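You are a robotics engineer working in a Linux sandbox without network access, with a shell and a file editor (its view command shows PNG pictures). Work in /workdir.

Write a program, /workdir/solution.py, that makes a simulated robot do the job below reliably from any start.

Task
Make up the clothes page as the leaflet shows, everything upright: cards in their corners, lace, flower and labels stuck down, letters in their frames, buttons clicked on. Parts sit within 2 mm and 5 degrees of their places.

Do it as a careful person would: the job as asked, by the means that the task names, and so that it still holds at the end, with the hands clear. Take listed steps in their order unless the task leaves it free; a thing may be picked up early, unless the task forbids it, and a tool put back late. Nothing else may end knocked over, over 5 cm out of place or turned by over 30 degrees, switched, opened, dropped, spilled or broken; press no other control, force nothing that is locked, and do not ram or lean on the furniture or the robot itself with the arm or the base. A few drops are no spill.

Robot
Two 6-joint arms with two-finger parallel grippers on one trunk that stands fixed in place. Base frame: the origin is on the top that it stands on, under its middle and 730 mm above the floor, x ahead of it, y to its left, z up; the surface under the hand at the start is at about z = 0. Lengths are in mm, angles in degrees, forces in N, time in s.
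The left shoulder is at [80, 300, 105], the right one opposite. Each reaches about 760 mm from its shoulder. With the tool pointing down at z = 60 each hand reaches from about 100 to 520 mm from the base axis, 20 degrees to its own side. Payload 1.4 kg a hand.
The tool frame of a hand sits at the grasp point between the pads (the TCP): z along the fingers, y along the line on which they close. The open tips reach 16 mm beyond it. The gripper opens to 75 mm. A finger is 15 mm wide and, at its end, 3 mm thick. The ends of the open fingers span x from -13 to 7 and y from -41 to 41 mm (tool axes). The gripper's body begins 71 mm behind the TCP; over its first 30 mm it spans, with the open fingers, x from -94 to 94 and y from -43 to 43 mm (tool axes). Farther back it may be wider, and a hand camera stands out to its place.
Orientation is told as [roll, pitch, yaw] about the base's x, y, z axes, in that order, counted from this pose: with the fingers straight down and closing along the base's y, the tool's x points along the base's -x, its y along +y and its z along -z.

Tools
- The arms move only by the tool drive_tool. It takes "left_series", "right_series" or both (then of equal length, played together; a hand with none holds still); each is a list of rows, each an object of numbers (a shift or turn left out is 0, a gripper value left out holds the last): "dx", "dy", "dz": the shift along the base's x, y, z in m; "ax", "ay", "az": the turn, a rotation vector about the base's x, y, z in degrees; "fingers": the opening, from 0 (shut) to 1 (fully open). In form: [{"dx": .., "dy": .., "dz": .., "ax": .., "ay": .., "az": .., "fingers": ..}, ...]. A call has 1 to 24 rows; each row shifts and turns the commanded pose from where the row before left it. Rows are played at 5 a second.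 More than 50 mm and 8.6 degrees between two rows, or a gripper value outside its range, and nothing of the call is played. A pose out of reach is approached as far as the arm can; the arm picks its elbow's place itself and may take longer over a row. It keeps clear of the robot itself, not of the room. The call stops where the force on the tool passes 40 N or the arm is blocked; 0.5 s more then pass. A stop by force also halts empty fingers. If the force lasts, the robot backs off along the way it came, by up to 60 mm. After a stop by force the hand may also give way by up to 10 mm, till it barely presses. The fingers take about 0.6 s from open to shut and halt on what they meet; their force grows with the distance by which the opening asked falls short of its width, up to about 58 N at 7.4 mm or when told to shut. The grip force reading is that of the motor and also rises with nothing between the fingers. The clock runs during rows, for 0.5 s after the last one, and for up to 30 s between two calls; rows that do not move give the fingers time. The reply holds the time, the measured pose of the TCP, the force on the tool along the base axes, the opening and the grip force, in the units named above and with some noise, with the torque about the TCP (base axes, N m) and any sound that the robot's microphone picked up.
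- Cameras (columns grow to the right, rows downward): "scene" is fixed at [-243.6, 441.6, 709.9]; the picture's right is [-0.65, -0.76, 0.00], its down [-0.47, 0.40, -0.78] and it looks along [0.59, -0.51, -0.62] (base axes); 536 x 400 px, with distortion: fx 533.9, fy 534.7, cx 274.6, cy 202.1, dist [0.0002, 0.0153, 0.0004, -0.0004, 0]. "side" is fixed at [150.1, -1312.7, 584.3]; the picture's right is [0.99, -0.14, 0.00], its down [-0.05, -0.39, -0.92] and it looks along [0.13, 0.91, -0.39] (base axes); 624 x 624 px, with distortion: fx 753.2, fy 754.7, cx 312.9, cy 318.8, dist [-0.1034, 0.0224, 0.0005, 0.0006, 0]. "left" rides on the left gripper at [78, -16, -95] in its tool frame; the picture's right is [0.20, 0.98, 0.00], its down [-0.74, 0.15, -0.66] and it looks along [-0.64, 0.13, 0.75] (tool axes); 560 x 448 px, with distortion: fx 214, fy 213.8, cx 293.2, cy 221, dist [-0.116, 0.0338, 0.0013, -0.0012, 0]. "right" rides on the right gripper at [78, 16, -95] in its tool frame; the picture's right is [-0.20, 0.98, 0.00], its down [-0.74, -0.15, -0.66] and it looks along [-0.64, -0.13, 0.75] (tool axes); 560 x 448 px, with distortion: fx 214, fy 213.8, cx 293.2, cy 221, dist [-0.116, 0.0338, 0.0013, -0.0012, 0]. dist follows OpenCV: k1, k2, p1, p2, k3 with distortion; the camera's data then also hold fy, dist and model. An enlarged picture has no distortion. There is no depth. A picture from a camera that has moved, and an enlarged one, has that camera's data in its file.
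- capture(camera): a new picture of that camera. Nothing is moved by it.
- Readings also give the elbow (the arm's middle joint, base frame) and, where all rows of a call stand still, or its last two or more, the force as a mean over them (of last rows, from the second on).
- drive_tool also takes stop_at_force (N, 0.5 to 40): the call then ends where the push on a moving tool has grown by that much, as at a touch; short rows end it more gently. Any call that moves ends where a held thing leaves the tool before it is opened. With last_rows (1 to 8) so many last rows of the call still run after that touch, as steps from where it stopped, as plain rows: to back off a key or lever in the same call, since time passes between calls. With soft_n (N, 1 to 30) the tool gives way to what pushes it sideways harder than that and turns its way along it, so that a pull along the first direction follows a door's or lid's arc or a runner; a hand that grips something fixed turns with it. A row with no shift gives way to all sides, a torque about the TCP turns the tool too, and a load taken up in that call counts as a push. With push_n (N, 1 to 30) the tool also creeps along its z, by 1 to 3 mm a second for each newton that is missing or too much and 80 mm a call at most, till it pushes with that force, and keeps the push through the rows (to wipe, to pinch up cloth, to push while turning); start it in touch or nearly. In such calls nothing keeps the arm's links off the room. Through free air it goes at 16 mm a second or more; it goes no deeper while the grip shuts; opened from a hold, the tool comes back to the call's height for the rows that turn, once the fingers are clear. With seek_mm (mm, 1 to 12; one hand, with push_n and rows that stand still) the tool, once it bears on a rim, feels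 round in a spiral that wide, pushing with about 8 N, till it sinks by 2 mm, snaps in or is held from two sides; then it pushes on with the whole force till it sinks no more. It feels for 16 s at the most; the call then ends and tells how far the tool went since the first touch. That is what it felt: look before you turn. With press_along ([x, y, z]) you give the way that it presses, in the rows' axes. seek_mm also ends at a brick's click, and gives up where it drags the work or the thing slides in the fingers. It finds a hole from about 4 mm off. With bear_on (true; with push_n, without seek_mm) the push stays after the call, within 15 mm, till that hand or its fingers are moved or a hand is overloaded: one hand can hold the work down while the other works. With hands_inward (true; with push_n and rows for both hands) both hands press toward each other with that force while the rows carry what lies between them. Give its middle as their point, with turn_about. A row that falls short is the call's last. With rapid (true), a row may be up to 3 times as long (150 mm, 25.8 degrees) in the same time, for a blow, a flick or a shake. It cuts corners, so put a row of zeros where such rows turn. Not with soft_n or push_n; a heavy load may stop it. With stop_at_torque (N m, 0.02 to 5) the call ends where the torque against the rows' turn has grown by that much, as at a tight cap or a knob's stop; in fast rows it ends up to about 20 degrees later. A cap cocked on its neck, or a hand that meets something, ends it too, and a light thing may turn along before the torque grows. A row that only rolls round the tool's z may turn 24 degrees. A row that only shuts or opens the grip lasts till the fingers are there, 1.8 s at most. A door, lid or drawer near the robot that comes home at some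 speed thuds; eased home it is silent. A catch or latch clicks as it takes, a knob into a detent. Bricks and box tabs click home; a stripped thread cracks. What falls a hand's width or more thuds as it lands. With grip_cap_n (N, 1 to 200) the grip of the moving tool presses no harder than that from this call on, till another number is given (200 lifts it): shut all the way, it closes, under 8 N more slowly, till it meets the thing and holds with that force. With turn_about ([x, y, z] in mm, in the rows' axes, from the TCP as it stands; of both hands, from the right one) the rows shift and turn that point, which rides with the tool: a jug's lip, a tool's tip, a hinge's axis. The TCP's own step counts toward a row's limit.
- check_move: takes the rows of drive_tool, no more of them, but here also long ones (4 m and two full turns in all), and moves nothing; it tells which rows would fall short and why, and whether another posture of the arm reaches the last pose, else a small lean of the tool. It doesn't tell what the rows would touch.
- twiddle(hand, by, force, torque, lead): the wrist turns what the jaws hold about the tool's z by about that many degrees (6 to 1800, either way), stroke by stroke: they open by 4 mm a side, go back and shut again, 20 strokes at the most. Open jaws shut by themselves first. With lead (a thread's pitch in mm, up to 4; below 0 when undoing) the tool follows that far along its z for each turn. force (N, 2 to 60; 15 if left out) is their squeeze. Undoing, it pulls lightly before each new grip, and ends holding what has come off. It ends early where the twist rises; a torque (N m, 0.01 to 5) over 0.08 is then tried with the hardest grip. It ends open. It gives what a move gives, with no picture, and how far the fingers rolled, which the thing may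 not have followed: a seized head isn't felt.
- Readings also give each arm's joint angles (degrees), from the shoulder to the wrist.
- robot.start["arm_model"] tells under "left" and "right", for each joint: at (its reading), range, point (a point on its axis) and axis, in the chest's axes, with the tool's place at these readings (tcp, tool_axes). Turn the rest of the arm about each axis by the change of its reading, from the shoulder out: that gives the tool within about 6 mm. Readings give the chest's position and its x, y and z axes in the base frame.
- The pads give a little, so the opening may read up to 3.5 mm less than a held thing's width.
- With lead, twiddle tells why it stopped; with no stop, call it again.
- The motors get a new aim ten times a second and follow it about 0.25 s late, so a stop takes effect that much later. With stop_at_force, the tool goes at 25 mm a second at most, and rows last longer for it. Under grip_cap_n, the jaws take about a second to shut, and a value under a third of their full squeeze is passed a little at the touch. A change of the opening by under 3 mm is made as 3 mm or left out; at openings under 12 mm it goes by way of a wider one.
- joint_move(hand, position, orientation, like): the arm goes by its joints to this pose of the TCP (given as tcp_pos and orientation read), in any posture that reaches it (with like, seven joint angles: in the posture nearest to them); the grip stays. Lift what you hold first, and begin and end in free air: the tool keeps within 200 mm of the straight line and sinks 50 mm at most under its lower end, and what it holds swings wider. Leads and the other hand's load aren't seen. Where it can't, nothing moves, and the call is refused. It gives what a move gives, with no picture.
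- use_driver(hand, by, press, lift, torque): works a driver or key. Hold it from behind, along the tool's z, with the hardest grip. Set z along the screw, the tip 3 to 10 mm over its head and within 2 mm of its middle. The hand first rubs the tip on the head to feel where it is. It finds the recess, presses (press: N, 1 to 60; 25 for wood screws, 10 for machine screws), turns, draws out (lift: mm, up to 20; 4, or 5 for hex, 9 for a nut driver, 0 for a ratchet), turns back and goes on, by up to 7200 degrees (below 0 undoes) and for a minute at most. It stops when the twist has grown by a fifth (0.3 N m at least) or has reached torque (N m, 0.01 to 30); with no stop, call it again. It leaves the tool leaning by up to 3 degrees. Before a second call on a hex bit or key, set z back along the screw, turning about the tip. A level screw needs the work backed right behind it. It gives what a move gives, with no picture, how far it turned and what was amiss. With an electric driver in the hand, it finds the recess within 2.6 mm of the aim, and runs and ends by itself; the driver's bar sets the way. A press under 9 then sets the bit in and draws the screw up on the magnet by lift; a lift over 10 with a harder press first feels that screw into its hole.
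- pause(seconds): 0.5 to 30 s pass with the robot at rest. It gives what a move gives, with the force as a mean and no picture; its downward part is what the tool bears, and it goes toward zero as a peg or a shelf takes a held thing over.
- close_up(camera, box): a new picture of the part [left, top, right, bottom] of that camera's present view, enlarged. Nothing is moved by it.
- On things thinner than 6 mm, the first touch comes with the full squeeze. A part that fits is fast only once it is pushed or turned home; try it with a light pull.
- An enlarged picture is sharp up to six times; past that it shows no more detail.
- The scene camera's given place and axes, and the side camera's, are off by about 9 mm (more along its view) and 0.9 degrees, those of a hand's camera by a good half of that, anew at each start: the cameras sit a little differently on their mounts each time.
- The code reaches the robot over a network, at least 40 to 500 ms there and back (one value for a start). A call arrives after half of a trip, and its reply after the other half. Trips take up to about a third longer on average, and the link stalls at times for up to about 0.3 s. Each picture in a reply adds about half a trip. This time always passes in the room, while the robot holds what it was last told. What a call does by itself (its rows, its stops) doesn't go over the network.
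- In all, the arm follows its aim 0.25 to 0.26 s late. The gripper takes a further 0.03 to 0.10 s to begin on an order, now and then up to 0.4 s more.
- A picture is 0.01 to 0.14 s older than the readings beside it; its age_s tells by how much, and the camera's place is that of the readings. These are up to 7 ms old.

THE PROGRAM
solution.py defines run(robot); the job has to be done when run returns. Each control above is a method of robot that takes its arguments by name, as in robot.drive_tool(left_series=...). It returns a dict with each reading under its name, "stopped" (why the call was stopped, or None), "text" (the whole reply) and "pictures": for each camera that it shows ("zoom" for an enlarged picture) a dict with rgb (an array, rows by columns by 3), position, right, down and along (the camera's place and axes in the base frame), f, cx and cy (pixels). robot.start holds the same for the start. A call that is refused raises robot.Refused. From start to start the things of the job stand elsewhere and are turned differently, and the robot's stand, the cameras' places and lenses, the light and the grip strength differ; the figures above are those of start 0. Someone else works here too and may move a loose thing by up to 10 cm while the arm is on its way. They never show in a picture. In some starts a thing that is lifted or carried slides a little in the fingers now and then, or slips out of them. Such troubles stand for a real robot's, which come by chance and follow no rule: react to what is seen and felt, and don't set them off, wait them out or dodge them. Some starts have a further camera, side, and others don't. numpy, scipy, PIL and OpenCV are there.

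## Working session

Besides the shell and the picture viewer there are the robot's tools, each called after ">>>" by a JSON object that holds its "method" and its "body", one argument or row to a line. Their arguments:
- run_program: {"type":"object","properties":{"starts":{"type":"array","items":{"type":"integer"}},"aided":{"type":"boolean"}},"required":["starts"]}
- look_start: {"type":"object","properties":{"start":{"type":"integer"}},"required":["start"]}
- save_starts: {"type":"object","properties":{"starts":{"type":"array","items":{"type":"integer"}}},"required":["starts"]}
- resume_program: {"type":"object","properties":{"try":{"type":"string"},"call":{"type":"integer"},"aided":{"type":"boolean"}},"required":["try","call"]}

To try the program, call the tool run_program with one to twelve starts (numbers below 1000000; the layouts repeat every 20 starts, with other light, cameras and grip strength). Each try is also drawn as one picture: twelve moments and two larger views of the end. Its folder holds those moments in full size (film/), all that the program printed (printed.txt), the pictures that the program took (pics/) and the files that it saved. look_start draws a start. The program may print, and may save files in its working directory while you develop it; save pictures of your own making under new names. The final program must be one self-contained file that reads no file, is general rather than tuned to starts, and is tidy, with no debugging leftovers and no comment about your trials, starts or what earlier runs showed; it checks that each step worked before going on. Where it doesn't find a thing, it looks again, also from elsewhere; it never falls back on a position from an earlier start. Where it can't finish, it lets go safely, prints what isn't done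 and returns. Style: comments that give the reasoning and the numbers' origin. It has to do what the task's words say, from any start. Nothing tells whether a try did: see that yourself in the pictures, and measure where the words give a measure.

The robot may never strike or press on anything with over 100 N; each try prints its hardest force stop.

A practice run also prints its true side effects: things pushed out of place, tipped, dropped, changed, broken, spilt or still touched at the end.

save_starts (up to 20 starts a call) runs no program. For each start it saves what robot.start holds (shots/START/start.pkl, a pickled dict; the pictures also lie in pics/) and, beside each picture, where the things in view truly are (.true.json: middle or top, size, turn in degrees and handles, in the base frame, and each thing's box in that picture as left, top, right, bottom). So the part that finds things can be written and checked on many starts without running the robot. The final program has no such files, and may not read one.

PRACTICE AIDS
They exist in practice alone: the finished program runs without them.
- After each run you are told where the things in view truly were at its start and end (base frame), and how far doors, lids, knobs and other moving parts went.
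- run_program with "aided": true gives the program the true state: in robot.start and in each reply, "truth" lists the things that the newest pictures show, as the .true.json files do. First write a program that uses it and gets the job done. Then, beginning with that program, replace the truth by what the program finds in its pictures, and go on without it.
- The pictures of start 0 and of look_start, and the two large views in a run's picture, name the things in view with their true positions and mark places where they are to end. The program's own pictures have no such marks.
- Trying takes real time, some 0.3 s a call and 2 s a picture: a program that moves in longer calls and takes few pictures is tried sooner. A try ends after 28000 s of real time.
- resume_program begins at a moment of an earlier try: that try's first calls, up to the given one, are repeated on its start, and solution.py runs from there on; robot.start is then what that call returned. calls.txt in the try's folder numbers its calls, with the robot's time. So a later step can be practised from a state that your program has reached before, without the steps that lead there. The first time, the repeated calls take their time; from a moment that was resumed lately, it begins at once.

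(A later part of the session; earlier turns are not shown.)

```bash
cd /workdir && cat src/50_hand.py
```

```text
# ---------------------------------------------------------------------------------------------
# One arm with its gripper and camera
# ---------------------------------------------------------------------------------------------

# The motors hold like springs of 80 N m/rad (arm) and 10 N m/rad (wrist); here in N mm/degree^2.
STIFFNESS = np.array([80, 80, 80, 10, 10, 10]) * 1000 * DEGREE ** 2
# A joint sticks until its aim is this many degrees ahead of it.
FRICTION = np.array([0.3, 0.65, 0.43, 0.45, 0.45, 0.35])
LAG = np.array([0.25, -0.63, -0.14, 0.18, 0.44, 0.35])      # angles less aim after settle(), sag included
EASE = np.array([0.14, -0.63, -0.44, 0.32, 0.26, 0.23])     # this much back from there, no joint tends to slip
SHOULDER = np.eye(6)[1]
HOVER = 35
DRAG_PRESS = 6       # N; the joints' friction takes up to half of it
ROW_KEYS = ("dx", "dy", "dz", "ax", "ay", "az")
# Parts of a hand camera's picture: all that is clear of the gripper; the jaws with the page
# before them; the fingertips alone.
WIDE_BOX, JAWS_BOX, TIPS_BOX = (130, 20, 460, 284), (190, 90, 410, 266), (240, 155, 360, 251)


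class Mishap(Exception):
    """A step did not go as planned, so the hand has to get clear and look again."""


def pointing(place, yaw, tilt=0.0, lean=0.0):
    """Hand pose. At yaw 0 the jaws close along X and the camera looks on from -Y; a positive
    tilt lowers the camera's side."""
    down = np.array([[0, -1, 0], [-1, 0, 0], [0, 0, -1.0]])
    return pose(place, rot(0, 0, yaw) @ rot(0, lean, 0) @ rot(tilt, 0, 0) @ down)


def touching(hand, spot):
    """The hand pose shifted so that the lowest part of the shut fingertips is at a spot."""
    tips = apply(hand, [(x, y, 0) for x in (FINGER_FRONT, FINGER_BACK) for y in (-2, 2)])
    return moved(hand, spot - tips[tips[:, 2] < tips[:, 2].min() + 0.5].mean(axis=0))


class Hand:
    def __init__(self, robot, side, room):
        self.robot, self.side, self.room = robot, side, room
        self.outward = 1 if side == "right" else -1
        self.model = ArmModel(robot.start, side)
        self.lens = View(robot.start["pictures"][side], np.eye(4))
        self.white = np.ones(3, np.float32)
        self.read(robot.start)
        self.reset_aim()
        self.lag = LAG.copy()
        self.drift = np.eye(4)           # true pose = drift @ modelled pose, hereabouts
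        self.views = []                  # the pictures taken hereabouts
        self.load = np.zeros((0, 3))     # corners of the held part, in the hand frame
        self.clicks = 0
        self.parked = False

    def call(self, control, **arguments):
        reply = getattr(self.robot, control)(**arguments)
        self.clicks += any(sound in reply["text"] for sound in ("click", "snap"))
        return reply

    def read(self, reply):
        rough = np.array(reply[self.side + "_joint angles"])[JOINTS]
        # The pose is told more finely than the angles from which it comes.
        exact = self.model.solve(self.model.told, read_pose(reply, self.side), rough)
        self.angles = rough if exact is None else exact
        self.opening = reply[self.side + "_gripper_width"]
        self.reply = reply

    def reset_aim(self):
        """Where the motors are told to be is kept as angles, and as the pose that the rows add up to."""
        self.aim, self.command = self.angles.copy(), self.model.told(self.angles)[0]

    def frame(self):
        return self.drift @ self.model.hand(self.angles)[0]

    def foot(self):
        """Where the arm stands."""
        return apply(self.model.stand(), self.model.points[0])[:2]

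    def drive(self, path, opening=None, **options):
        """Leads the motors' aim through these angles, one row each."""
        rows = []
        for angles in path:
            step = gap(self.command, self.model.told(angles)[0])
            count = int(max(norm(step[:3]) / 49, norm(step[3:]) / 8.5)) + 1
            # Rows are played to 0.1 mm and 0.01 degrees; what is rounded off goes into the next one.
            shift, turn = np.round(step[:3] / count, 1), np.round(step[3:] / count, 2)
            rows += [dict(zip(ROW_KEYS, np.r_[shift / 1000, turn].tolist())) for _ in range(count)]
            self.command = moved(self.command, np.r_[shift, turn] * count)
        if opening is not None:
            rows[0]["fingers"] = float(np.clip(opening / FULL_OPENING, 0, 1))
        self.parked = False
        for first in range(0, len(rows), 24):
            self.read(self.call("drive_tool", **{self.side + "_series": rows[first:first + 24]}, **options))
            trouble = self.reply["stopped"] or next((key for key in self.reply if "out of reach" in key), None)
            if trouble:
                # Either ends the call, with the motors' aim set to where they are.
                self.reset_aim()
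                raise Mishap(trouble)
        self.aim = np.array(path[-1])

    def travel(self, goal, opening=None):
        """Goes to a pose in free air, by the joints, lifted at the shoulder over what is in the way."""
        self.drift, self.views = np.eye(4), []
        end = self.model.postures(goal)[0]
        step = gap(self.model.hand(self.aim)[0], goal)
        count = int(max(norm(step[:3]) / 35, np.abs(end - self.aim).max() / 7.5, norm(step[3:]) / 7.5)) + 2
        path = np.linspace(self.aim, end, 3 * count + 1)
        hands, slopes = zip(*map(self.model.hand, path))
        points = np.vstack([jaws(max(self.opening, opening or 0)), BODY, self.load])
        short = np.clip(14 - headroom(grown(self.room.heights(), 10), hands, points), 0, 80)
        lift = np.minimum(np.maximum.accumulate(short), np.maximum.accumulate(short[::-1])[::-1])
        lift = maximum_filter1d(lift, 7) / np.minimum(np.array(slopes)[:, 2, 1], -3)
        path += np.outer(lift, SHOULDER)
        # A degree less at the elbow takes the hand some 4 mm farther from the arm's own shoulder.
        path[1:, 2] -= maximum_filter1d(np.maximum(15 - self.model.shoulder_room(path[1:]), 0), 7) / 3.5
        path = list(path[::3])
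        self.drive(path[:int(lift[0] < -1)] + path + [end] * 2, opening)
        if np.abs(self.angles - end).max() > 8:
            self.reset_aim()
            raise Mishap(f"the {self.side} arm fell short of its goal")

    def settle(self, goal):
        """Goes to a nearby pose. Friction leaves each joint short by the same angle every time
        that it comes from the same side, so all of them come in slowly from a posture 25 mm up."""
        angles = self.model.solve(self.model.hand, inverse(self.drift) @ goal, self.angles)
        if angles is None or (angles < self.model.low).any() or (angles > self.model.high).any():
            raise Mishap(f"the {self.side} arm does not reach")
        slopes = self.model.hand(angles)[1]
        back = np.array([1.2, -2.5, -1.5, 0, 0, 1.5])
        back[3:5] = -np.linalg.solve(slopes[:2, 3:5], slopes[:2] @ back)
        ramp = angles - self.lag + np.outer((1, 0.7, 0.45, 0.27, 0.15, 0.06, 0, 0, 0), back)
        self.drive([*np.linspace(self.aim, ramp[0], int(abs(ramp[0] - self.aim).max() / 3.5) + 2)[1:], ramp[0], *ramp])
        self.lag += 0.2 * np.clip(self.angles - angles, -0.7, 0.7)

    def settle_within(self, goal, across, up):
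        """The hand comes to rest about half a millimetre off, anew each time. So it settles again
        and again, asking a little less each time; gives whether it got near enough."""
        for leeway in np.linspace(1, 1.9, 10):
            self.settle(goal)
            miss = gap(self.frame(), goal)
            if norm(miss[:2]) < across * leeway and abs(miss[2]) < up * leeway:
                return True
            if miss[2] < -6:
                break      # it stands on something
        return False

    def lift(self, height):
        """Goes straight up. Each joint's aim first takes up its friction, so that all start together."""
        start = self.model.hand(self.angles)[0]
        ends = [raised(start, height * share) for share in (0, 0.1, 0.25, 0.45, 0.7, 1)]
        path = self.model.postures(ends)
        path = np.clip(path + self.angles - path[0], self.model.low + 1, self.model.high - 1)
        self.drive(path + FRICTION * np.clip((path[-1] - path[0]) * HOVER / height, -1, 1))

    def lower(self, depth):
        """Lets the hand down by the shoulder alone; the other joints stick and add no error."""
        start = self.angles - self.lag + EASE * (1 - SHOULDER)
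        goal = start - depth * SHOULDER / self.model.hand(self.angles)[1][2, 1]
        self.drive([*np.linspace(start, goal, int(depth / 8) + 2)[1:], goal, goal])

    def descent(self):
        """The step that a millimetre of lower() makes."""
        slopes = self.model.hand(self.angles)[1][:, 1]
        return slopes / -slopes[2]

    def press(self, resting, force):
        """Winds the motors' springs up from the aim `resting`, so that they push straight down."""
        goal = resting - force * self.model.hand(self.angles)[1][2] / STIFFNESS
        self.drive([*np.linspace(self.aim, goal, 4)[1:], goal, goal, goal])

    def touch(self, goal):
        """Sets the fingertips down on something. Gives the aim with which they rest on it."""
        self.settle(moved(goal, -6 * self.descent()))
        self.lower(self.frame()[2, 3] - goal[2, 3] + 4)
        return self.aim

    def dab(self, goal, force):
        """Presses on something with the fingertips. They leave it briskly, for a fading push would drag it."""
        self.travel(raised(goal, HOVER), 0)
        self.look(WIDE_BOX)
        resting = self.touch(goal)
        above = self.model.solve(self.model.hand, raised(self.model.hand(self.angles)[0], HOVER), self.angles)
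        self.press(resting, force)
        self.drive([self.aim] * 5 + [above] * 2)

    def drag(self, start, shift):
        """Draws a thing along under the fingertips, which grip it better than the table does."""
        self.travel(raised(start, HOVER), 0)
        self.look(WIDE_BOX)
        self.press(self.touch(start), DRAG_PRESS)
        path = self.model.postures([moved(inverse(self.drift) @ start, shift * share) for share in np.linspace(0, 1, 18)])
        self.drive([angles - DRAG_PRESS * self.model.hand(angles)[1][2] / STIFFNESS for angles in path])
        self.drive(np.linspace(self.aim, self.angles, 4))
        self.lift(HOVER)

    def shut(self, force):
        """The jolt of the jaws frees the stuck joints, so the motors are first told to stay where they are."""
        self.drive([self.angles - self.lag + EASE] * 5, 0, grip_cap_n=force)

    def open(self, opening, steady=False):
        self.drive([self.angles - self.lag + EASE if steady else self.aim] * 4, opening)
        self.load = self.load[:0]

    def look(self, box=None, part=None):
        """A picture, placed by the arm's model and then by the mat's grid and the page's dots."""
        if box is None:
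            picture = self.call("capture", camera=self.side)["pictures"][self.side]
        else:
            picture = self.call("close_up", camera=self.side, box=[int(edge) for edge in box])["pictures"]["zoom"]
        model = self.model
        camera, slopes = model.camera(self.angles)
        view = View(picture, self.drift @ camera)
        view.white, view.relief = self.white, self.room.heights(without=part)
        hide_gripper(view, model.fingertips, self.opening)
        if len(model.sightings) < 5 and not find_page(view):
            return view
        scatter = model.scatter(slopes)
        doubt = np.linalg.inv(self.views[-1].ties) if self.views else slopes @ model.doubt @ slopes.T + 4 * scatter
        view.ties = np.linalg.inv(doubt + scatter)
        # Once the page has been seen, it counts rather than the mat, on which it may have shifted.
        if not any(earlier.dots for earlier in self.views):
            view.bars = fit_grid(view)
        view.dots = fit_dots(view, find_dots(view, 104))
        if not self.views and (view.dots > 30 or view.bars > 24):
            model.learn(self.angles, view.camera)
        self.drift = view.camera @ inverse(model.camera(self.angles)[0])
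        self.views.append(view)
        return view

    def box(self, spot, radius):
        """The part of the picture that shows this much round a spot."""
        pixels = self.lens.project(spot + radius * np.c_[circle(8), np.zeros(8)], self.frame() @ inverse(self.model.fingertips))
        low, high = pixels.min(axis=0) - 8, pixels.max(axis=0) + 8
        half = self.lens.size / 2 * np.clip(((high - low) / self.lens.size).max(), 1 / 6, 0.7)
        middle = np.clip((low + high) / 2, half, self.lens.size - half)
        return np.r_[middle - half, middle + half]

    def vantage(self, spot, height, yaws, slant=0.35):
        """(cost, hand pose) for looking down on a spot, past the fingers, from about this height,
        slant and one of these sides; the cost is infinite if there is no such pose."""
        eye = inverse(self.model.fingertips)[:3, 3]
        hands, costs = [], []
        for yaw, turn, tilt in itertools.product(yaws, range(-45, 46, 15), range(-20, 41, 10)):
            axes, ahead = pointing(spot, yaw + turn, tilt)[:3, :3], rot(0, 0, yaw + turn)[:, 1]
            for back, extra in itertools.product((-0.1, 0.15, 0.35, 0.55, 0.8, 1.1), (0, -25, 25, 50)):
                if 2 < np.degrees(np.arctan(back)) - tilt < 24:
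                    hands.append(pose(spot + (height + extra) * (UP - back * ahead) - axes @ eye, axes))
                    costs.append(abs(turn) / 4 + abs(tilt) / 2 + 40 * abs(back - slant) + abs(extra) / 2)
        room = headroom(grown(self.room.heights(), 10), hands, np.vstack([jaws(12), jaws(FULL_OPENING), BODY]))
        costs = np.where((self.model.spare(hands) > 4) & (room > 15), costs, np.inf)
        return costs.min(), hands[costs.argmin()]

    def calibrate(self):
        """Looks at the page from all round, which shows the arm's errors, and at the fingertips."""
        out, whites = self.outward, []
        for x, y, z, yaw, tilt, lean in ((50, -40, 80, 10, 0, 0), (20, -50, 65, 0, 0, 0), (70, -20, 65, 50, 10, 8),
                                         (60, 0, 50, 95, 25, 0), (50, 20, 50, 135, 0, -8), (30, 0, 40, 90, -10, 0),
                                         (20, -20, 40, 40, 25, -10), (10, -30, 50, -40, -5, 10),
                                         (0, -10, 50, -55, 20, 0), (0, 0, 35, 0, 25, 0)):
            goal = pointing((out * x, y, z if self.model.sightings else 80), out * yaw, tilt, out * lean)
            nearer = [moved(goal, (out * 8 * k, -6 * k, 0)) for k in range(25)]
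            reached = self.model.spare(nearer) > 4
            if reached.any():
                self.travel(nearer[reached.argmax()], 12)
                view = self.look(WIDE_BOX)
                if view.dots > 30:
                    whites.append(page_white(view))
        if len(whites) < 5:
            raise Mishap(f"the {self.side} camera does not find the page")
        self.white = np.median(whites, axis=0)
        self.model.fingertips = inverse(moved(np.eye(4), self.model.errors[14:])) @ self.model.fingertips
        self.travel(pointing((-14 + out * 43, -72, 27), 0), 38)
        self.model.fingertips = measure_fingertips(self.look(TIPS_BOX), self.model.fingertips, self.opening)

    def park(self):
        if not self.parked:
            self.travel(pointing((*self.foot() + (self.outward * 150, 150), 120), -self.outward * 45, 15))
            self.parked = True
```

```bash
cd /workdir && cat src/42_find.py src/17_parts.py
```

```text
# ---------------------------------------------------------------------------------------------
# Finding parts
# ---------------------------------------------------------------------------------------------

MAT_TINT, TABLE_TINT = np.array([-0.21, -0.01]), np.array([0.07, -0.16])
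POOR_FIT, FAIR_FIT, GOOD_FIT = 0.5, 0.6, 0.85      # shares of a part's edges that the picture has


def is_bare(colours):
    """Whether a colour is the mat's, the table's or a blend of the two."""
    tints, span = tint_of(colours) - MAT_TINT, TABLE_TINT - MAT_TINT
    return norm(tints - np.clip(tints @ span / (span @ span), -0.1, 1.1)[..., None] * span, axis=-1) < 0.055


def opened(mask, radius):
    return cv2.morphologyEx(np.uint8(mask), cv2.MORPH_OPEN, disc(radius))


def candidates(view, room, spot):
    """Yields (part, point on a line of sight) where a wide picture may show a missing part.
    Parts that the caller finds meanwhile are left out from then on."""
    pitch = 1.5
    grid = sheet(spot[:2] - (220, 180), spot[:2] + (220, 180), pitch)
    colours, seen = view.sample(grid)
    colours = blur(colours, 0.7)
    eye = view.camera[:3, 3]
    usable = ((cv2.erode(np.uint8(seen), disc(10 / pitch), borderValue=0) > 0) & (unit(eye - grid)[..., 2] > 0.64)
              & (under(room.clutter, eye + (grid - eye) * (1 - TABLE / eye[2])) < TABLE + 25))

    def free():
        mask = np.zeros(seen.shape, np.uint8)
        for part in room.parts:
            if part.pose is not None and norm(part.pose[:3, 3] - spot) < 280:
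                shadow = (view.on_level(view.project(part.corners()), 0) - grid[0, 0])[:, :2] / pitch
                cv2.fillConvexPoly(mask, cv2.convexHull(np.int32(np.clip(shadow, -999, 999))), 1)
        return cv2.dilate(mask, disc(2)) == 0

    # Flat parts are islands on the mat. Sides and stands add to their size; a grey one's rim fades into the mat.
    things = seen & free() & (under(room.floor, grid) == MAT) & (likeness(colours, MAT_TINT) < 0.1)
    for outline in cv2.findContours(opened(things, 3), cv2.RETR_EXTERNAL, cv2.CHAIN_APPROX_SIMPLE)[0]:
        middle, sides, _ = cv2.minAreaRect(outline)
        x, y = np.clip(np.int32(middle), 0, np.subtract(seen.shape[::-1], 1))
        island = cv2.erode(cv2.fillPoly(np.zeros(seen.shape, np.uint8), [outline], 1), disc(2)) > 0
        extras = {part: np.sort(sides)[::-1] * pitch - part.size[:2] for part in room.parts if part.is_flat}
        fitting = [part for part, extra in extras.items() if -11 < extra.min() and extra.max() < 22]
        for part in sorted(fitting, key=lambda part: colour_gap(part, colours[island]))[:2]:
            if part.pose is None and (usable & free())[y, x]:
                yield part, grid[y, x]

    # The others are spots of their own tint, outside any card that isn't known yet.
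    usable &= opened(things, 19 / pitch) == 0
    missing = {tuple(part.tint): part for part in room.parts if part.pose is None and not part.is_flat}
    spots = []
    for part in missing.values():
        like = np.float32(likeness(colours, part.tint) * (seen & free()))
        strength = blur(like, 4 / pitch) - blur(like, 12 / pitch)
        peaks = usable & (strength == cv2.dilate(strength, disc(9))) & (strength > 0.3)
        spots += [(strength[y, x], y, x, tuple(part.tint)) for y, x in np.argwhere(peaks)]
    for _, y, x, tint in sorted(spots, reverse=True)[:16]:
        part = next((part for part in room.parts if part.pose is None and tuple(part.tint) == tint), None)
        if part and free()[y, x]:
            yield part, grid[y, x]


def colour_gap(part, colours):
    """How unlike a part these colours are on average; shade counts little."""
    mean = colours.reshape(-1, 3).mean(axis=0)
    return np.hypot(norm(tint_of(mean) - part.tint), 0.2 * (mean.mean() - part.shade))


def face_points(part, share):
    """A grid on the middle of a part's top."""
    half = part.size[:2] / 2 * share
    return sheet(-half, half, half.min() / 6, part.size[2] / 2).reshape(-1, 3)


def foot_of(part, frame):
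    return part.corners(frame)[:, 2].min()


def lies(part, leaning):
    """Turns in which a part may lie, one for each way that it can look."""
    if part.is_flat:
        # Until its print is known, a part counts as laid out for the reader, give or take 90 degrees.
        limit = 180 if len(part.marks) else 90
        tips = [rot(*(tip * way), 0) for tip in (8, 20) for way in circle(4)] if leaning else [np.eye(3)]
        return [rot(0, 0, yaw) @ tip for yaw in range(-limit, limit, 3) for tip in tips]
    # A button on its side may rest on its rim, some degrees off level.
    tips = (15, 30, 45, 60, 75) if leaning else {"flower": (0,), "tile": (0, 90), "button": (0, 83, 90)}[part.kind]
    return [rot(0, 0, yaw) @ rot(tip, 0, 0) for tip in tips
            for yaw in range(0, {0: 1 if part.shape.is_round else 90, 90: 180}.get(tip, 360), 6 + 4 * leaning)]


def recognise(view, room, part, point, reach, on_stand):
    """The pose of a part that lies somewhere within `reach` of a line of sight, or None."""
    pixel = view.project(point)
    ground = np.concatenate([view.on_level(pixel, height) for height in (8, TABLE)])
    levels = {STAND} if on_stand else {*under(room.floor, ground), *under(view.relief, ground)}
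    uneven = np.ptp(under(view.relief, ground.mean(axis=0) + sheet((-1, -1), (1, 1), 0.2) * (reach + part.size[0] / 2)))
    plain = part if part.kind != "tile" else part.unlettered()
    by_outline = not len(plain.marks) and part.kind != "flower"
    best, quality, to_beat = None, 0.0, 0.0
    for leaning in (False, True):
        frames = [pose(view.on_level(pixel, level - foot_of(part, pose(axes=axes)))[0], axes)
                  for level in levels for axes in lies(part, leaning)]
        ties = loosely(part, 0.5 if on_stand else 3, 10 if leaning else 0.3)
        found = search_shape(view, plain, frames, reach)
        flat, on_side = ([pair for pair in found if (abs(pair[1][2, 2]) > 0.7) == way] for way in (True, False))
        for score, frame in flat[:6 if part.is_flat else 4] + on_side[:4]:
            if on_stand:
                frame = slid(view, frame, STAND - foot_of(part, frame))
            # The page's wooden stops have a button's colour and width.
            if part.kind == "button" and under(room.floor, slid(view, frame, 3 - frame[2, 3])[:3, 3]) == STOP_HEIGHT:
                continue
            frame, share = fit_shape(view, plain, frame, ties)
            merit = score * share
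            if part.kind == "tile" and read_letter(view, part, frame) is not None:
                merit *= 1.4    # a tile on its side can have the outline of one that lies flat
            elif by_outline and share - 3 * runs_on(view, part, frame) < (0.68 if part.kind == "tile" else POOR_FIT):
                merit /= 2      # it may be the end of something bigger, such as a card or a strip of wood
            # A leaning pose has more ways to fit, so it has to fit clearly better.
            if merit > max(quality, to_beat):
                best, quality = frame, merit
        if on_stand or not uneven or not 0.15 < quality < (0.75 if part.kind == "tile" else 0.55):
            break
        to_beat = 1.45 * quality
    # Petals make a ragged outline, so less is asked of the flower.
    if quality < (0.29 if part.kind == "flower" else 0.35) or not has_colour_of(view, room, part, best):
        return None
    return set_down(view, plain, best, on_stand)


def rim_points(view, part, frame, inset):
    """Points that lie this far within a part's outline."""
    edges, roles = part.shape.edges(apply(inverse(frame), view.camera[:3, 3]))
    return apply(frame, (edges[:, 0] - inset * edges[:, 2])[roles == OUTLINE])


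def shows_whole(view, part):
    return part.pose is not None and view.sample(rim_points(view, part, part.pose, -3))[1].mean() > 0.93


def runs_on(view, part, frame):
    """The share of an outline that has the same colour on both sides."""
    points = [rim_points(view, part, frame, inset) for inset in (1, -1)]
    (inside, outside), seen = view.sample(np.array(points))
    return np.mean((norm(contrasts(inside - outside) * (0.6, 1, 1), axis=1) < 0.09) & seen[1] & view.reaches(points[0]))


def has_colour_of(view, room, part, frame):
    """Whether what fills this outline is in full view, and more like this part than like another."""
    points = apply(frame, face_points(part, 0.9)) if part.is_flat else rim_points(view, part, frame, 1.5)
    colours, seen = view.sample(points)
    shown = seen & view.reaches(points)
    rivals = [other for other in room.parts if other.kind == part.kind or not (part.is_flat or other.is_flat)]
    if seen.mean() < 0.85 or shown.mean() < 0.3:
        return False
    colours = colours[shown]
    if not part.is_flat:
        # Shaded sides lose much of their colour, so the more vivid half counts.
        vividness = norm(tint_of(colours), axis=1)
        colours = colours[vividness >= np.median(vividness)]
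    limits = [0.12 + 0.2 * norm(part.tint) if part.is_flat else 0.35] + [colour_gap(other, colours) for other in rivals]
    return colour_gap(part, colours) <= min(limits)


def loosely(part, height, tilt):
    """Ties for a fit. Of the flower only the pearl is fitted, which tells no turn and no distance."""
    return firmness([5, 5, 0.05, 0.01, 0.01, 0.01] if part.kind == "flower" else [5, 5, height, tilt, tilt, 8])


def slid(view, frame, rise):
    """The frame slid along its line of sight till it is that much higher."""
    sight = view.camera[:3, 3] - frame[:3, 3]
    return moved(frame, sight * rise / sight[2])


def set_down(view, part, frame, on_stand):
    """Size tells distance only to a few millimetres, so the part is slid along the line of
    sight onto the nearest thing that can bear it."""
    levels = np.unique(STAND if on_stand else under(view.relief, frame[:3, 3] + sheet((-6, -6), (6, 6), 3)))
    rise = min(levels - foot_of(part, frame), key=abs)
    return frame if abs(rise) > 8 else fit_shape(view, part, slid(view, frame, rise), loosely(part, 0.1, 0.3))[0]


def track(view, part, frame, stiffness, turns=(), reach=0):
    """A part's pose near a known one, and the share of its edges that fit there. If they fit
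    badly, it is also sought within `reach`, turned by each of `turns`."""
    part = part if part.top_known else part.unlettered()
    best, most = fit_shape(view, part, frame, stiffness)
    if reach and most < GOOD_FIT:
        frames = [moved(frame, np.r_[0, 0, 0, turn]) for turn in turns]
        for _, nearest in search_shape(view, part, frames, reach)[:4]:
            found, share = fit_shape(view, part, nearest, stiffness, frame)
            # Among so many poses one will fit by chance, so it has to fit clearly better.
            if share > max(FAIR_FIT, most + 0.1):
                best, most = found, share
    return best, most


def seated(part):
    """A part's pose, made level at the height of its place."""
    return pose((*part.pose[:2, 3], part.place[2, 3]), rot(0, 0, np.arctan2(*part.pose[1::-1, 0]) / DEGREE))


def check_place(view, part):
    """The pose of a part that was last seen at its place; None if it doesn't show there."""
    if part.pose is None or not part.top_known or norm((part.pose - part.place)[:3, 3]) > 5:
        return None
    ties = loosely(part, 0.1, 0.3)
    frame, share = track(view, part, seated(part), ties, np.outer((-4, 0, 4), UP), 3)
    # A fine print draws the fit in only from close by.
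    for shift in sheet((-1.4, -1.4), (1.5, 1.5), 1.4).reshape(-1, 3) if share < GOOD_FIT else ():
        frame, share = max((frame, share), track(view, part, moved(part.place, shift), ties), key=lambda fit: fit[1])
    if part.kind == "card":
        frame, share = track(view, part, frame, loosely(part, 0.1, 2))     # it may ride on a corner's rim
    return frame if share > (0.8 if part.tumbles else 0.65) else None


def find_top(view, part):
    """Turns the pose of a tile or button within its outline to suit the face that shows.
    Gives False if no face shows well enough to tell."""
    frame = part.pose if view.facing(part.pose) > 0 else part.pose @ pose(axes=rot(180, 0, 0))
    points = apply(frame, face_points(part, 0.6 if part.kind == "tile" else 0.42))
    colours, seen = view.sample(points)
    seen &= view.reaches(points)
    if view.facing(frame) < 0.25 or seen.mean() < 0.6:
        return False
    dark, middle, light = np.percentile(colours[seen].mean(axis=1), (6, 50, 94))
    if part.kind == "tile":
        lettered = read_letter(view, part, frame)
        if lettered is None and light - dark > 0.35:
            return False
        underside, frame = lettered is None, frame if lettered is None else lettered
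    else:
        underside = middle - dark > 0.25      # the socket is a dark hole
    part.pose = frame @ pose(axes=rot(180 * underside, 0, 0))
    return True

# Outlines of the letters, in tenths of a millimetre, each with the light side to its right.
LETTERS = {
    "C": "20,-54 -1,-56 -20,-51 -36,-41 -46,-25 -50,-2 -47,22 -36,41 -20,51 -1,55 24,52 40,43 50,25 31,19 "
         "25,29 19,34 9,37 0,37 -15,32 -24,20 -27,5 -26,-12 -21,-26 -13,-34 -1,-38 14,-37 24,-31 33,-18 "
         "52,-25 48,-34 39,-44 29,-51",
    "L": "42,-53 -37,-53 -37,53 -14,53 -14,-36 42,-36",
    "T": "11,-53 -11,-53 -11,36 -45,36 -45,53 45,53 45,36 11,36",
    "H": "-45,-53 -45,53 -23,53 -23,11 23,11 23,53 45,53 45,-53 23,-53 23,-8 -23,-8 -23,-53",
    "E": "45,-53 -41,-53 -41,53 42,53 42,36 -18,36 -18,9 38,9 38,-8 -18,-8 -18,-36 45,-36",
    "S": "25,-52 4,-55 -20,-53 -34,-47 -44,-35 -47,-25 -25,-22 -22,-30 -18,-34 -6,-38 14,-37 21,-33 24,-27 "
         "24,-20 19,-14 10,-10 -24,-2 -32,3 -38,9 -42,19 -41,34 -36,43 -27,50 -6,55 17,53 32,48 41,37 43,28 "
         "22,25 15,35 3,39 -13,37 -20,29 -19,21 -14,16 29,4 37,-1 43,-8 46,-19 44,-36 37,-45"}
PEARL_RADIUS, PEARL_HEIGHT = 1.95, 6.3     # the bead in the flower's heart, over the flower's middle
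OUTLINE, RIDGE, PRINT = range(3)


def circle(count):
    turns = np.arange(count) * 2 * np.pi / count
    return np.c_[np.cos(turns), np.sin(turns)]


def letter_marks(letter):
    """A letter's edges. An edge is a point, the way along the edge and the way across it."""
    if letter == "O":
        # Two ovals, a hair fuller at the shoulders than at the foot.
        ring = circle(48) @ (1, 1j)
        loops = [ring * (5.51 - 0.05 * ring ** 2 + (0.006 - 0.014j) * ring ** 3 - 0.1 * ring ** 4).real,
                 (ring * (3.49 - 0.33 * ring ** 2 - (0.003 + 0.011j) * ring ** 3 - 0.05 * ring ** 4).real)[::-1]]
    else:
        loops = [np.array([pair.split(",") for pair in LETTERS[letter].split()], float) @ (0.1, 0.1j)]
    marks = []
    for loop in loops:
        corners = np.c_[loop.real, loop.imag, np.full(len(loop), SHAPES["tile"].size[2] / 2)]
        for a, b in zip(np.roll(corners, 1, axis=0), corners):
            count, along = int(norm(b - a) / 1.1) + 1, unit(b - a)
            marks += [(a + (b - a) * (n + 0.5) / count, along, np.cross(along, UP)) for n in range(count)]
    return np.array(marks)


class Shape:
    """An upright box or cylinder with rounded edges, kept as points along those edges."""

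    def __init__(self, size, rounding=0.0, is_round=False):
        self.size, self.rounding, self.is_round = np.array(size, float), rounding, is_round
        plan = circle(40) if is_round else SIGNS
        self.corners = np.array([(*xy, z) for xy in plan[::1 + is_round] for z in (1, -1)]) * self.size / 2
        top = np.c_[plan, np.ones(len(plan))] * (self.size / 2 - rounding)
        bottom = top * (1, 1, -1)
        walls = unit(np.cross(top - np.roll(top, 1, axis=0), UP))
        samples = []
        for k, wall in enumerate(walls):
            for a, b, other in ((top[k - 1], top[k], UP), (bottom[k - 1], bottom[k], -UP),
                                (top[k - 1], bottom[k - 1], walls[k - 1])):
                count = int(norm(b - a) / self.size.max() * 20) + 1
                samples += [(a + (b - a) * (n + 0.5) / count, unit(b - a), wall, other) for n in range(count)]
        self.points, self.along, self.face, self.other_face = np.array(samples).transpose(1, 0, 2)

    def edges(self, eye):
        """The edges that show from `eye`, and whether each is outline or a ridge within it."""
        sight = unit(eye - self.points)
        facing = np.array([(sight * face).sum(axis=1) for face in (self.face, self.other_face)])
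        between = self.face + self.other_face
        outline = facing.prod(axis=0) < 0
        shown = outline | ((facing.min(axis=0) > 0.2) & (norm(between, axis=1) < 1.5))
        out = unit(np.cross(self.along, sight))
        out *= np.where((out * between).sum(axis=1) < 0, -1, 1)[:, None]
        points = self.points + self.rounding * np.where(outline[:, None], out, unit(between))
        return np.stack([points, self.along, out], axis=1)[shown], np.where(outline, OUTLINE, RIDGE)[shown]


SHAPES = {"card": Shape((76, 57, 5)), "lace": Shape((74, 20, 4)), "flower": Shape((26, 26, 16), 3, True),
          "label": Shape((40, 13, 6), 0.5), "tile": Shape((18, 18, 12), 0.8), "button": Shape((16, 16, 10), 0.8, True)}


class Part:
    def __init__(self, name, kind, place, colour, base=None):
        self.name, self.kind, self.shape, self.base = name, kind, SHAPES[kind], base
        self.size = self.shape.size
        self.place = raised(pose(place), self.size[2] / 2)
        self.tint, self.shade = np.array(colour[:2]), colour[2]
        self.is_flat = kind in ("card", "lace", "label")
        self.marks = letter_marks(name[-1]) if kind == "tile" else np.zeros((0, 3, 3))
        self.tumbles = kind in ("tile", "button")
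        self.pose = None
        self.stand = None
        self.top_known = not self.tumbles
        self.handled = False
        self.stuck = False                        # pressed down for good: a pull would lift the page
        self.fast = kind in ("card", "tile")      # the others have to be glued or clicked on first
        self.done = False
        self.failed_grasps = []

    def unlettered(self):
        twin = copy.copy(self)
        twin.marks = self.marks[:0]
        return twin

    def target(self):
        """Where to lay it. The card under a glued part has a little play; half way suits both it and the page."""
        if not self.base:
            return self.place
        card = self.base.base or self.base
        return moved(self.place, gap(self.place, card.pose @ inverse(card.place) @ self.place) * (0.5, 0.5, 0, 0, 0, 0.5))

    def corners(self, frame=None):
        return apply(self.pose if frame is None else frame, self.shape.corners)

    def edges(self, eye):
        """The shape's edges and the print's, in the part's frame; the latter point to the light side."""
        edges, roles = self.shape.edges(eye)
        sight = unit(eye - UP * self.size[2] / 2)
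        marks = self.marks
        if self.kind == "flower":
            across = unit(np.cross(sight, (0.6, 0.8, 0)))
            ring = circle(120) @ np.array([across, np.cross(sight, across)])
            marks = np.stack([UP * PEARL_HEIGHT + PEARL_RADIUS * ring, np.cross(ring, sight), -ring], axis=1)
        if sight[2] < 0.2:
            return edges, roles
        return np.concatenate([edges, marks]), np.r_[roles, np.full(len(marks), PRINT)]


def kit():
    """The parts in the leaflet's order. A colour is log red/green, log blue/green and log
    brightness, all against the page's white."""
    colours = {"outfit": (0.25, 0.09, -0.63), "floral": (0.23, -0.04, -0.31),
               "style": (0.05, 0.03, -0.2), "brands": (0.1, -0.16, -0.37)}
    parts = [Part(name + " card", "card", (*slot, 0), colours[name]) for name, slot in SLOTS.items()]
    _, floral, _, brands = parts
    x, y = SLOTS["floral"]
    lace = Part("lace", "lace", (x, y, 5), (0.07, 0.03, -0.22), floral)
    parts += [lace, Part("flower", "flower", (x - 18, y, 9), (0.21, -0.135, -0.9), lace)]
    x, y = SLOTS["brands"]
    parts += [Part(name + " label", "label", (x - 8, y + up, 5), colour, brands) for name, up, colour in (
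        ("grey", 17, (-0.02, 0.05, -0.46)), ("red", 0, (0.73, 0.1, -0.67)), ("black", -17, (0, 0, -1.0)))]
    tints = (0.82, 0.1), (0.42, -0.45), (0.15, -0.7), (-0.33, -0.33), (-0.62, 0.01), (-0.34, 0.36), (0.22, 0.42)
    parts += [Part("letter " + letter, "tile", (*frame, 0), (*tint, -0.8))
              for letter, frame, tint in zip("CLOTHES", FRAMES, tints)]
    return parts + [Part(f"button {n}", "button", (*stud, 0), (0.14, -0.36, -0.55)) for n, stud in enumerate(STUDS, 1)]
```

```bash
cd /workdir && cat dev/ed.py && cat src/60_plan.py
```

```text
def sub(f,*pairs):
    import glob
    f,=glob.glob(f'/workdir/src/{f}*.py') if f[0].isdigit() else [f]
    s=open(f).read()
    for a,b in zip(pairs[::2],pairs[1::2]):
        if '…' in a:
            x,y=a.split('…'); assert s.count(x)==1,(x,s.count(x)); i=s.index(x); j=s.index(y,i+len(x)) if y else len(s)
            s=s[:i]+b+s[j:]
        else:
            assert s.count(a)==1,(a,s.count(a)); s=s.replace(a,b)
    open(f,'w').write(s)


# ---------------------------------------------------------------------------------------------
# Which hand takes a part how, and whether it has to be set down and taken anew on the way
# ---------------------------------------------------------------------------------------------

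TIP_CLEARANCE = 1.2        # over a flat part's underside, which keeps the fingers off the glue
TILT_STEP = 5
SLACKS = {6: 0, 3.5: 1.5, 2: 6}    # room between an open finger and the part, and what it costs
MOVE_COST = 10             # all costs are in tenths of the bother of one more move

STRAIGHT = np.eye(4)

# A part's pose, how the hand is turned askew from its grasp there, and what that costs.
Choice = collections.namedtuple("Choice", "frame skew cost", defaults=(STRAIGHT, 0))
Move = collections.namedtuple("Move", "hand index grasp width source skew slack target release final")


@functools.lru_cache
def grasps(kind):
    """Hand poses in a part's frame, indexed [way of closing, tilt, offset]; their widths and costs."""
    size, ways = SHAPES[kind].size, [rot(0, 0, yaw) for yaw in (0, 90, 180, 270)]
    if kind in ("tile", "button"):
        ways += [rot(0, 90, 0), rot(0, -90, 0)]
        # Fingers that reach past the middle hold best; shallow grips get into tight places.
        offsets = [((x, 0, depth), abs(x) + cost) for x in (0, -3 if kind == "tile" else -1.5, 3)
                   for depth, cost in ((2.5, 0), (0.5, 0.4), (-1.5, 2), (-3.5, 6))]
        upright = np.array([[pointing((0, 0, 0), 0, tilt) @ pose(offset) for offset, _ in offsets]
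                            for tilt in range(0, 360, TILT_STEP)])
        costs = [cost for _, cost in offsets]
    else:
        pad = np.array([(x, 0, -h) for h in np.arange(0, 12, 0.5) for x in np.arange(FINGER_BACK - h, FINGER_FRONT, 0.4)])
        lowest = -size[2] / 2 + (6 if kind == "flower" else TIP_CLEARANCE)
        # Grips that are off the middle or shallow are for a part that has fallen beside something.
        offsets = list(itertools.product((0, -2, 2, -4.5, 4.5, -8, 8, -13, 13), np.array([0, 0.2, 0.35]) * min(size[2], 8)))
        upright = []
        for tilt in range(-35, 36, TILT_STEP):
            hand = pointing((0, 0, 0), 0, tilt)
            hand = raised(hand, lowest - apply(hand, pad)[:, 2].min())
            placed = apply(hand, pad)
            middle = placed[placed[:, 2] < size[2] / 2, 1].mean()
            upright.append([moved(hand, (0, shift - middle, rise)) for shift, rise in offsets])
        rooms = [5 if kind == "flower" else abs(way[:, 1]) @ size / 2 for way in ways]
        costs = [[[abs(shift) / 2 + 6 * rise if abs(shift) < room else np.inf for shift, rise in offsets]] for room in rooms]
    hands = np.array([pose(axes=way) @ upright for way in ways])
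    widths = np.round(abs(hands[..., :3, 1]) @ size)
    return hands, widths, np.where(widths < FULL_OPENING - 12, costs, np.inf)


@functools.lru_cache
def fingertip_poses():
    return np.array([touching(pointing(0 * UP, *turns), 0 * UP)
                     for turns in itertools.product(range(0, 360, 15), range(-30, 31, 10), range(-20, 21, 10))])


class Planner:
    def __init__(self, room, hands, part):
        self.hands, self.part = hands, part
        self.heights = room.heights(without=part)
        self.tight, self.wide = grown(self.heights, 2), grown(self.heights, 10)
        self.grasps, self.widths, self.costs = grasps(part.kind)

    def ease(self, frame, skew=STRAIGHT, final=False):
        """What it costs each hand to use each grasp on the part at this pose, and the slack for it."""
        costs, slacks = np.full((len(self.hands), *self.widths.shape), np.inf), np.zeros(self.widths.shape)
        for width in np.unique(self.widths[np.isfinite(self.costs)]):
            usable = (self.widths == width) & (self.grasps[..., :3, 2] @ frame[2, :3] < -np.cos(42 * DEGREE))
            if not usable.any():
                continue
            poses = frame @ self.grasps[usable] @ skew
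            body = headroom(self.wide, poses, BODY)
            shut = headroom(self.tight, poses, jaws(width))
            rooms = np.minimum(shut, [headroom(self.tight, poses, jaws(width + 2 * slack)) for slack in SLACKS])
            cramped = np.where(rooms > 0.7, np.maximum(2.5 - rooms, 0) + np.c_[list(SLACKS.values())], np.inf)
            slacks[usable] = np.array(list(SLACKS))[cramped.argmin(axis=0)]
            tilt = np.degrees(np.arcsin(-poses[:, 2, 0]))
            # With the camera's side low, it looks into the hand's own shadow.
            cost = cramped.min(axis=0) + abs(tilt) / 12 + final * np.maximum(tilt - 15, 0) / 4
            cost += np.where(body > 4, np.maximum(12 - body, 0) / 3, np.inf)
            for k, hand in enumerate(self.hands):
                spare = np.minimum(hand.model.spare(poses), hand.model.spare(pose(UP * HOVER) @ poses))
                costs[k][usable] = cost + np.where(spare > 3, np.maximum(9 - spare, 0) / 3, np.inf)
        return costs, slacks

    def best_of(self, choices, final=False):
        """ease() over several choices that would all do, and which one is best for each grasp."""
        if self.part.kind == "button":      # it is the same however it is turned about its axis
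            choices = [choice._replace(frame=choice.frame @ pose(axes=rot(0, 0, spin)))
                       for choice in choices for spin in range(0, 90, 10)]
        costs, slacks = zip(*(self.ease(choice.frame, choice.skew, final) for choice in choices))
        costs = np.array([cost + choice.cost for cost, choice in zip(costs, choices)])
        best = costs.argmin(axis=0)
        return costs.min(axis=0), lambda index: (choices[best[index]], slacks[best[index]][index[1:]])

    def takings(self, skews):
        """best_of() for taking the part where it lies, straight or askew by one of these turns."""
        costs, source = self.best_of([Choice(self.part.pose, pose(axes=rot(*skew)), norm(skew) / 2)
                                      for skew in [(0, 0, 0), *skews]])
        for index in self.part.failed_grasps:
            costs[index[:2]] += 4
        return costs + self.costs + MOVE_COST, source

    def rests(self):
        """Poses in which the part may be set down, at a clear spot before each arm and at one
        between the arms; a tile or button any way up."""
        feet = np.array([hand.foot() for hand in self.hands])
        margin = int(self.part.size[0] / 2) + 19
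        level = grown(self.heights, margin) + grown(-self.heights, margin) == 0
        turns = Rotation.create_group("O" if self.part.tumbles else "C8").as_matrix()
        crowded = grown(self.heights, 115) - self.heights
        wishes = [foot + (-130 * hand.outward, 230) for foot, hand in zip(feet, self.hands)] + [feet.mean(axis=0) + (0, 75)]
        for wish in wishes:
            spots = sheet(wish - 120, wish + 120, 6).reshape(-1, 3)
            spots[:, 2] = under(self.heights, spots)
            usable = under(level, spots) & np.isin(spots[:, 2], (TABLE, MAT)) & (spots[:, 1] > feet[0, 1] + 50)
            costs = np.where(usable, norm(spots[:, :2] - wish, axis=1) + 2 * under(crowded, spots), np.inf)
            spot = spots[costs.argmin()]
            x, y = min(spot[:2] - feet, key=norm)
            for axes in turns if usable.any() else ():
                frame = pose(spot, rot(0, 0, np.arctan2(y, x) / DEGREE) @ axes)
                yield raised(frame, spot[2] - foot_of(self.part, frame))

    def set_downs(self, rest):
        """ease() at a rest, and the same for getting there: the hand tilts too little to turn a
        part over, so it may let go of it on an edge, well short of where it would topple."""
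        costs, slacks = self.ease(rest)
        most = self.part.tumbles * (35 if abs(rest[2, 2]) > 0.5 else 20) // TILT_STEP
        tips = np.arange(-most, most + 1)
        tipped = np.array([np.roll(costs, -tip, axis=2) + (tip / 2) ** 2 + abs(tip) / 2 for tip in tips])
        choice = tips[tipped.argmin(axis=0)].astype(np.int8)

        def target(index):
            _, way, tilt, offset = index
            like = way, (tilt + choice[index]) % costs.shape[2], offset
            frame = rest @ self.grasps[like] @ inverse(self.grasps[index[1:]])
            return Choice(raised(frame, foot_of(self.part, rest) - foot_of(self.part, frame))), slacks[like]
        return costs, tipped.min(axis=0) + norm(rest[:3, 3] - self.part.pose[:3, 3]) / 200, target

    def next_move(self, aside=False):
        """The first move of the cheapest way to the part's place, or just to a clear spot."""
        part = self.part
        # A part that is taken a little askew squares itself up between the fingers.
        skews = [(0, 0, yaw) for yaw in (-12, 12) if part.kind == "tile"]
        taking, source = self.takings(skews)
        placing, target = self.best_of([Choice(part.place)], final=True)
        options = [] if aside else [(taking + placing, source, target, True)]

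        if aside or options[0][0].min() > (2.4 if part.tumbles else 9) * MOVE_COST:
            rests = [self.set_downs(rest) for rest in self.rests()]
            remaining = np.zeros(len(rests))
            onward = placing
            for _ in range(0 if aside else 4):
                remaining = [(retaking + self.costs + onward).min() + MOVE_COST for retaking, _, _ in rests]
                onward = np.min([placing] + [laying + rest for (_, laying, _), rest in zip(rests, remaining)], axis=0)
            # Close to an arm's base the hand has to lean; such a grip will do for moving it elsewhere.
            taking, source = self.takings(skews + [(lean, 0, 0) for lean in (-20, -13, -7, 7, 13, 20) if part.tumbles])
            options += [(taking + laying + rest, source, target, False)
                        for (_, laying, target), rest in zip(rests, remaining)]

        costs, source, target, final = min(options, key=lambda option: option[0].min(), default=[taking + np.inf] * 4)
        if not np.isfinite(costs.min()):
            return None
        index = np.unravel_index(costs.argmin(), costs.shape)
        grasp, (start, slack), (end, release) = self.grasps[index[1:]], source(index), target(index)
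        return Move(self.hands[index[0]], index, grasp, self.widths[index[1:]], start.frame, start.skew, slack,
                    end.frame, release, final)

    def touches(self, steps=(0 * UP,)):
        """(cost, hand, hand pose) for setting the shut fingertips on the part's top, as upright as
        may be, and going through these steps from there."""
        part = self.part
        top = np.r_[part.pose[:2, 3], part.corners()[:, 2].max()]
        if part.is_flat:
            top = apply(part.pose, UP * part.size[2] / 2)
        poses = pose(top) @ fingertip_poses()
        along = np.concatenate([pose(step) @ poses for step in (*steps, UP * HOVER)])
        clear = (headroom(self.wide, along, BODY) > 6) & (headroom(self.tight, along, jaws(0)) > 1)
        options = []
        for hand in self.hands:
            spare = np.where(clear, hand.model.spare(along), 0).reshape(-1, len(poses)).min(axis=0)
            costs = np.where(spare > 3, np.degrees(np.arccos(-poses[:, 2, 2])) / 20 + 1 / np.maximum(spare, 1), np.inf)
            options.append((costs.min() + 0.3 * hand.parked, hand, poses[costs.argmin()]))
        return min(options, key=lambda option: option[0])

    def next_drag(self):
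        """If the part is hard to get at: (hand, hand pose, shift) for drawing it to a better spot,
        with the fingertips on its top."""
        part = self.part

        def bother(shift):
            return (self.best_of([Choice(moved(part.pose, shift))])[0] + self.costs).min()
        best, least = None, min(bother(0 * UP), 3 * MOVE_COST) - 0.7 * MOVE_COST
        if least < 0:
            return None
        for reach, way in itertools.product((25, 50, 80, 110), np.c_[circle(12), np.zeros(12)]):
            steps = np.linspace(0.1, 1.2, 20)[:, None] * reach * way
            ground = under(self.heights, apply(part.pose, 0.8 * part.shape.corners) + steps[:, None]).max(axis=1)
            if (np.diff(ground) > 0).any() or abs(ground[-8:] - foot_of(part, part.pose)).max() > 5:
                continue
            cost = bother(reach * way) + reach / 100
            if cost < least:
                extra, hand, start = self.touches(steps[::6])
                if cost + extra < least:
                    best, least = (hand, start, reach * way), cost + extra
        return best
```

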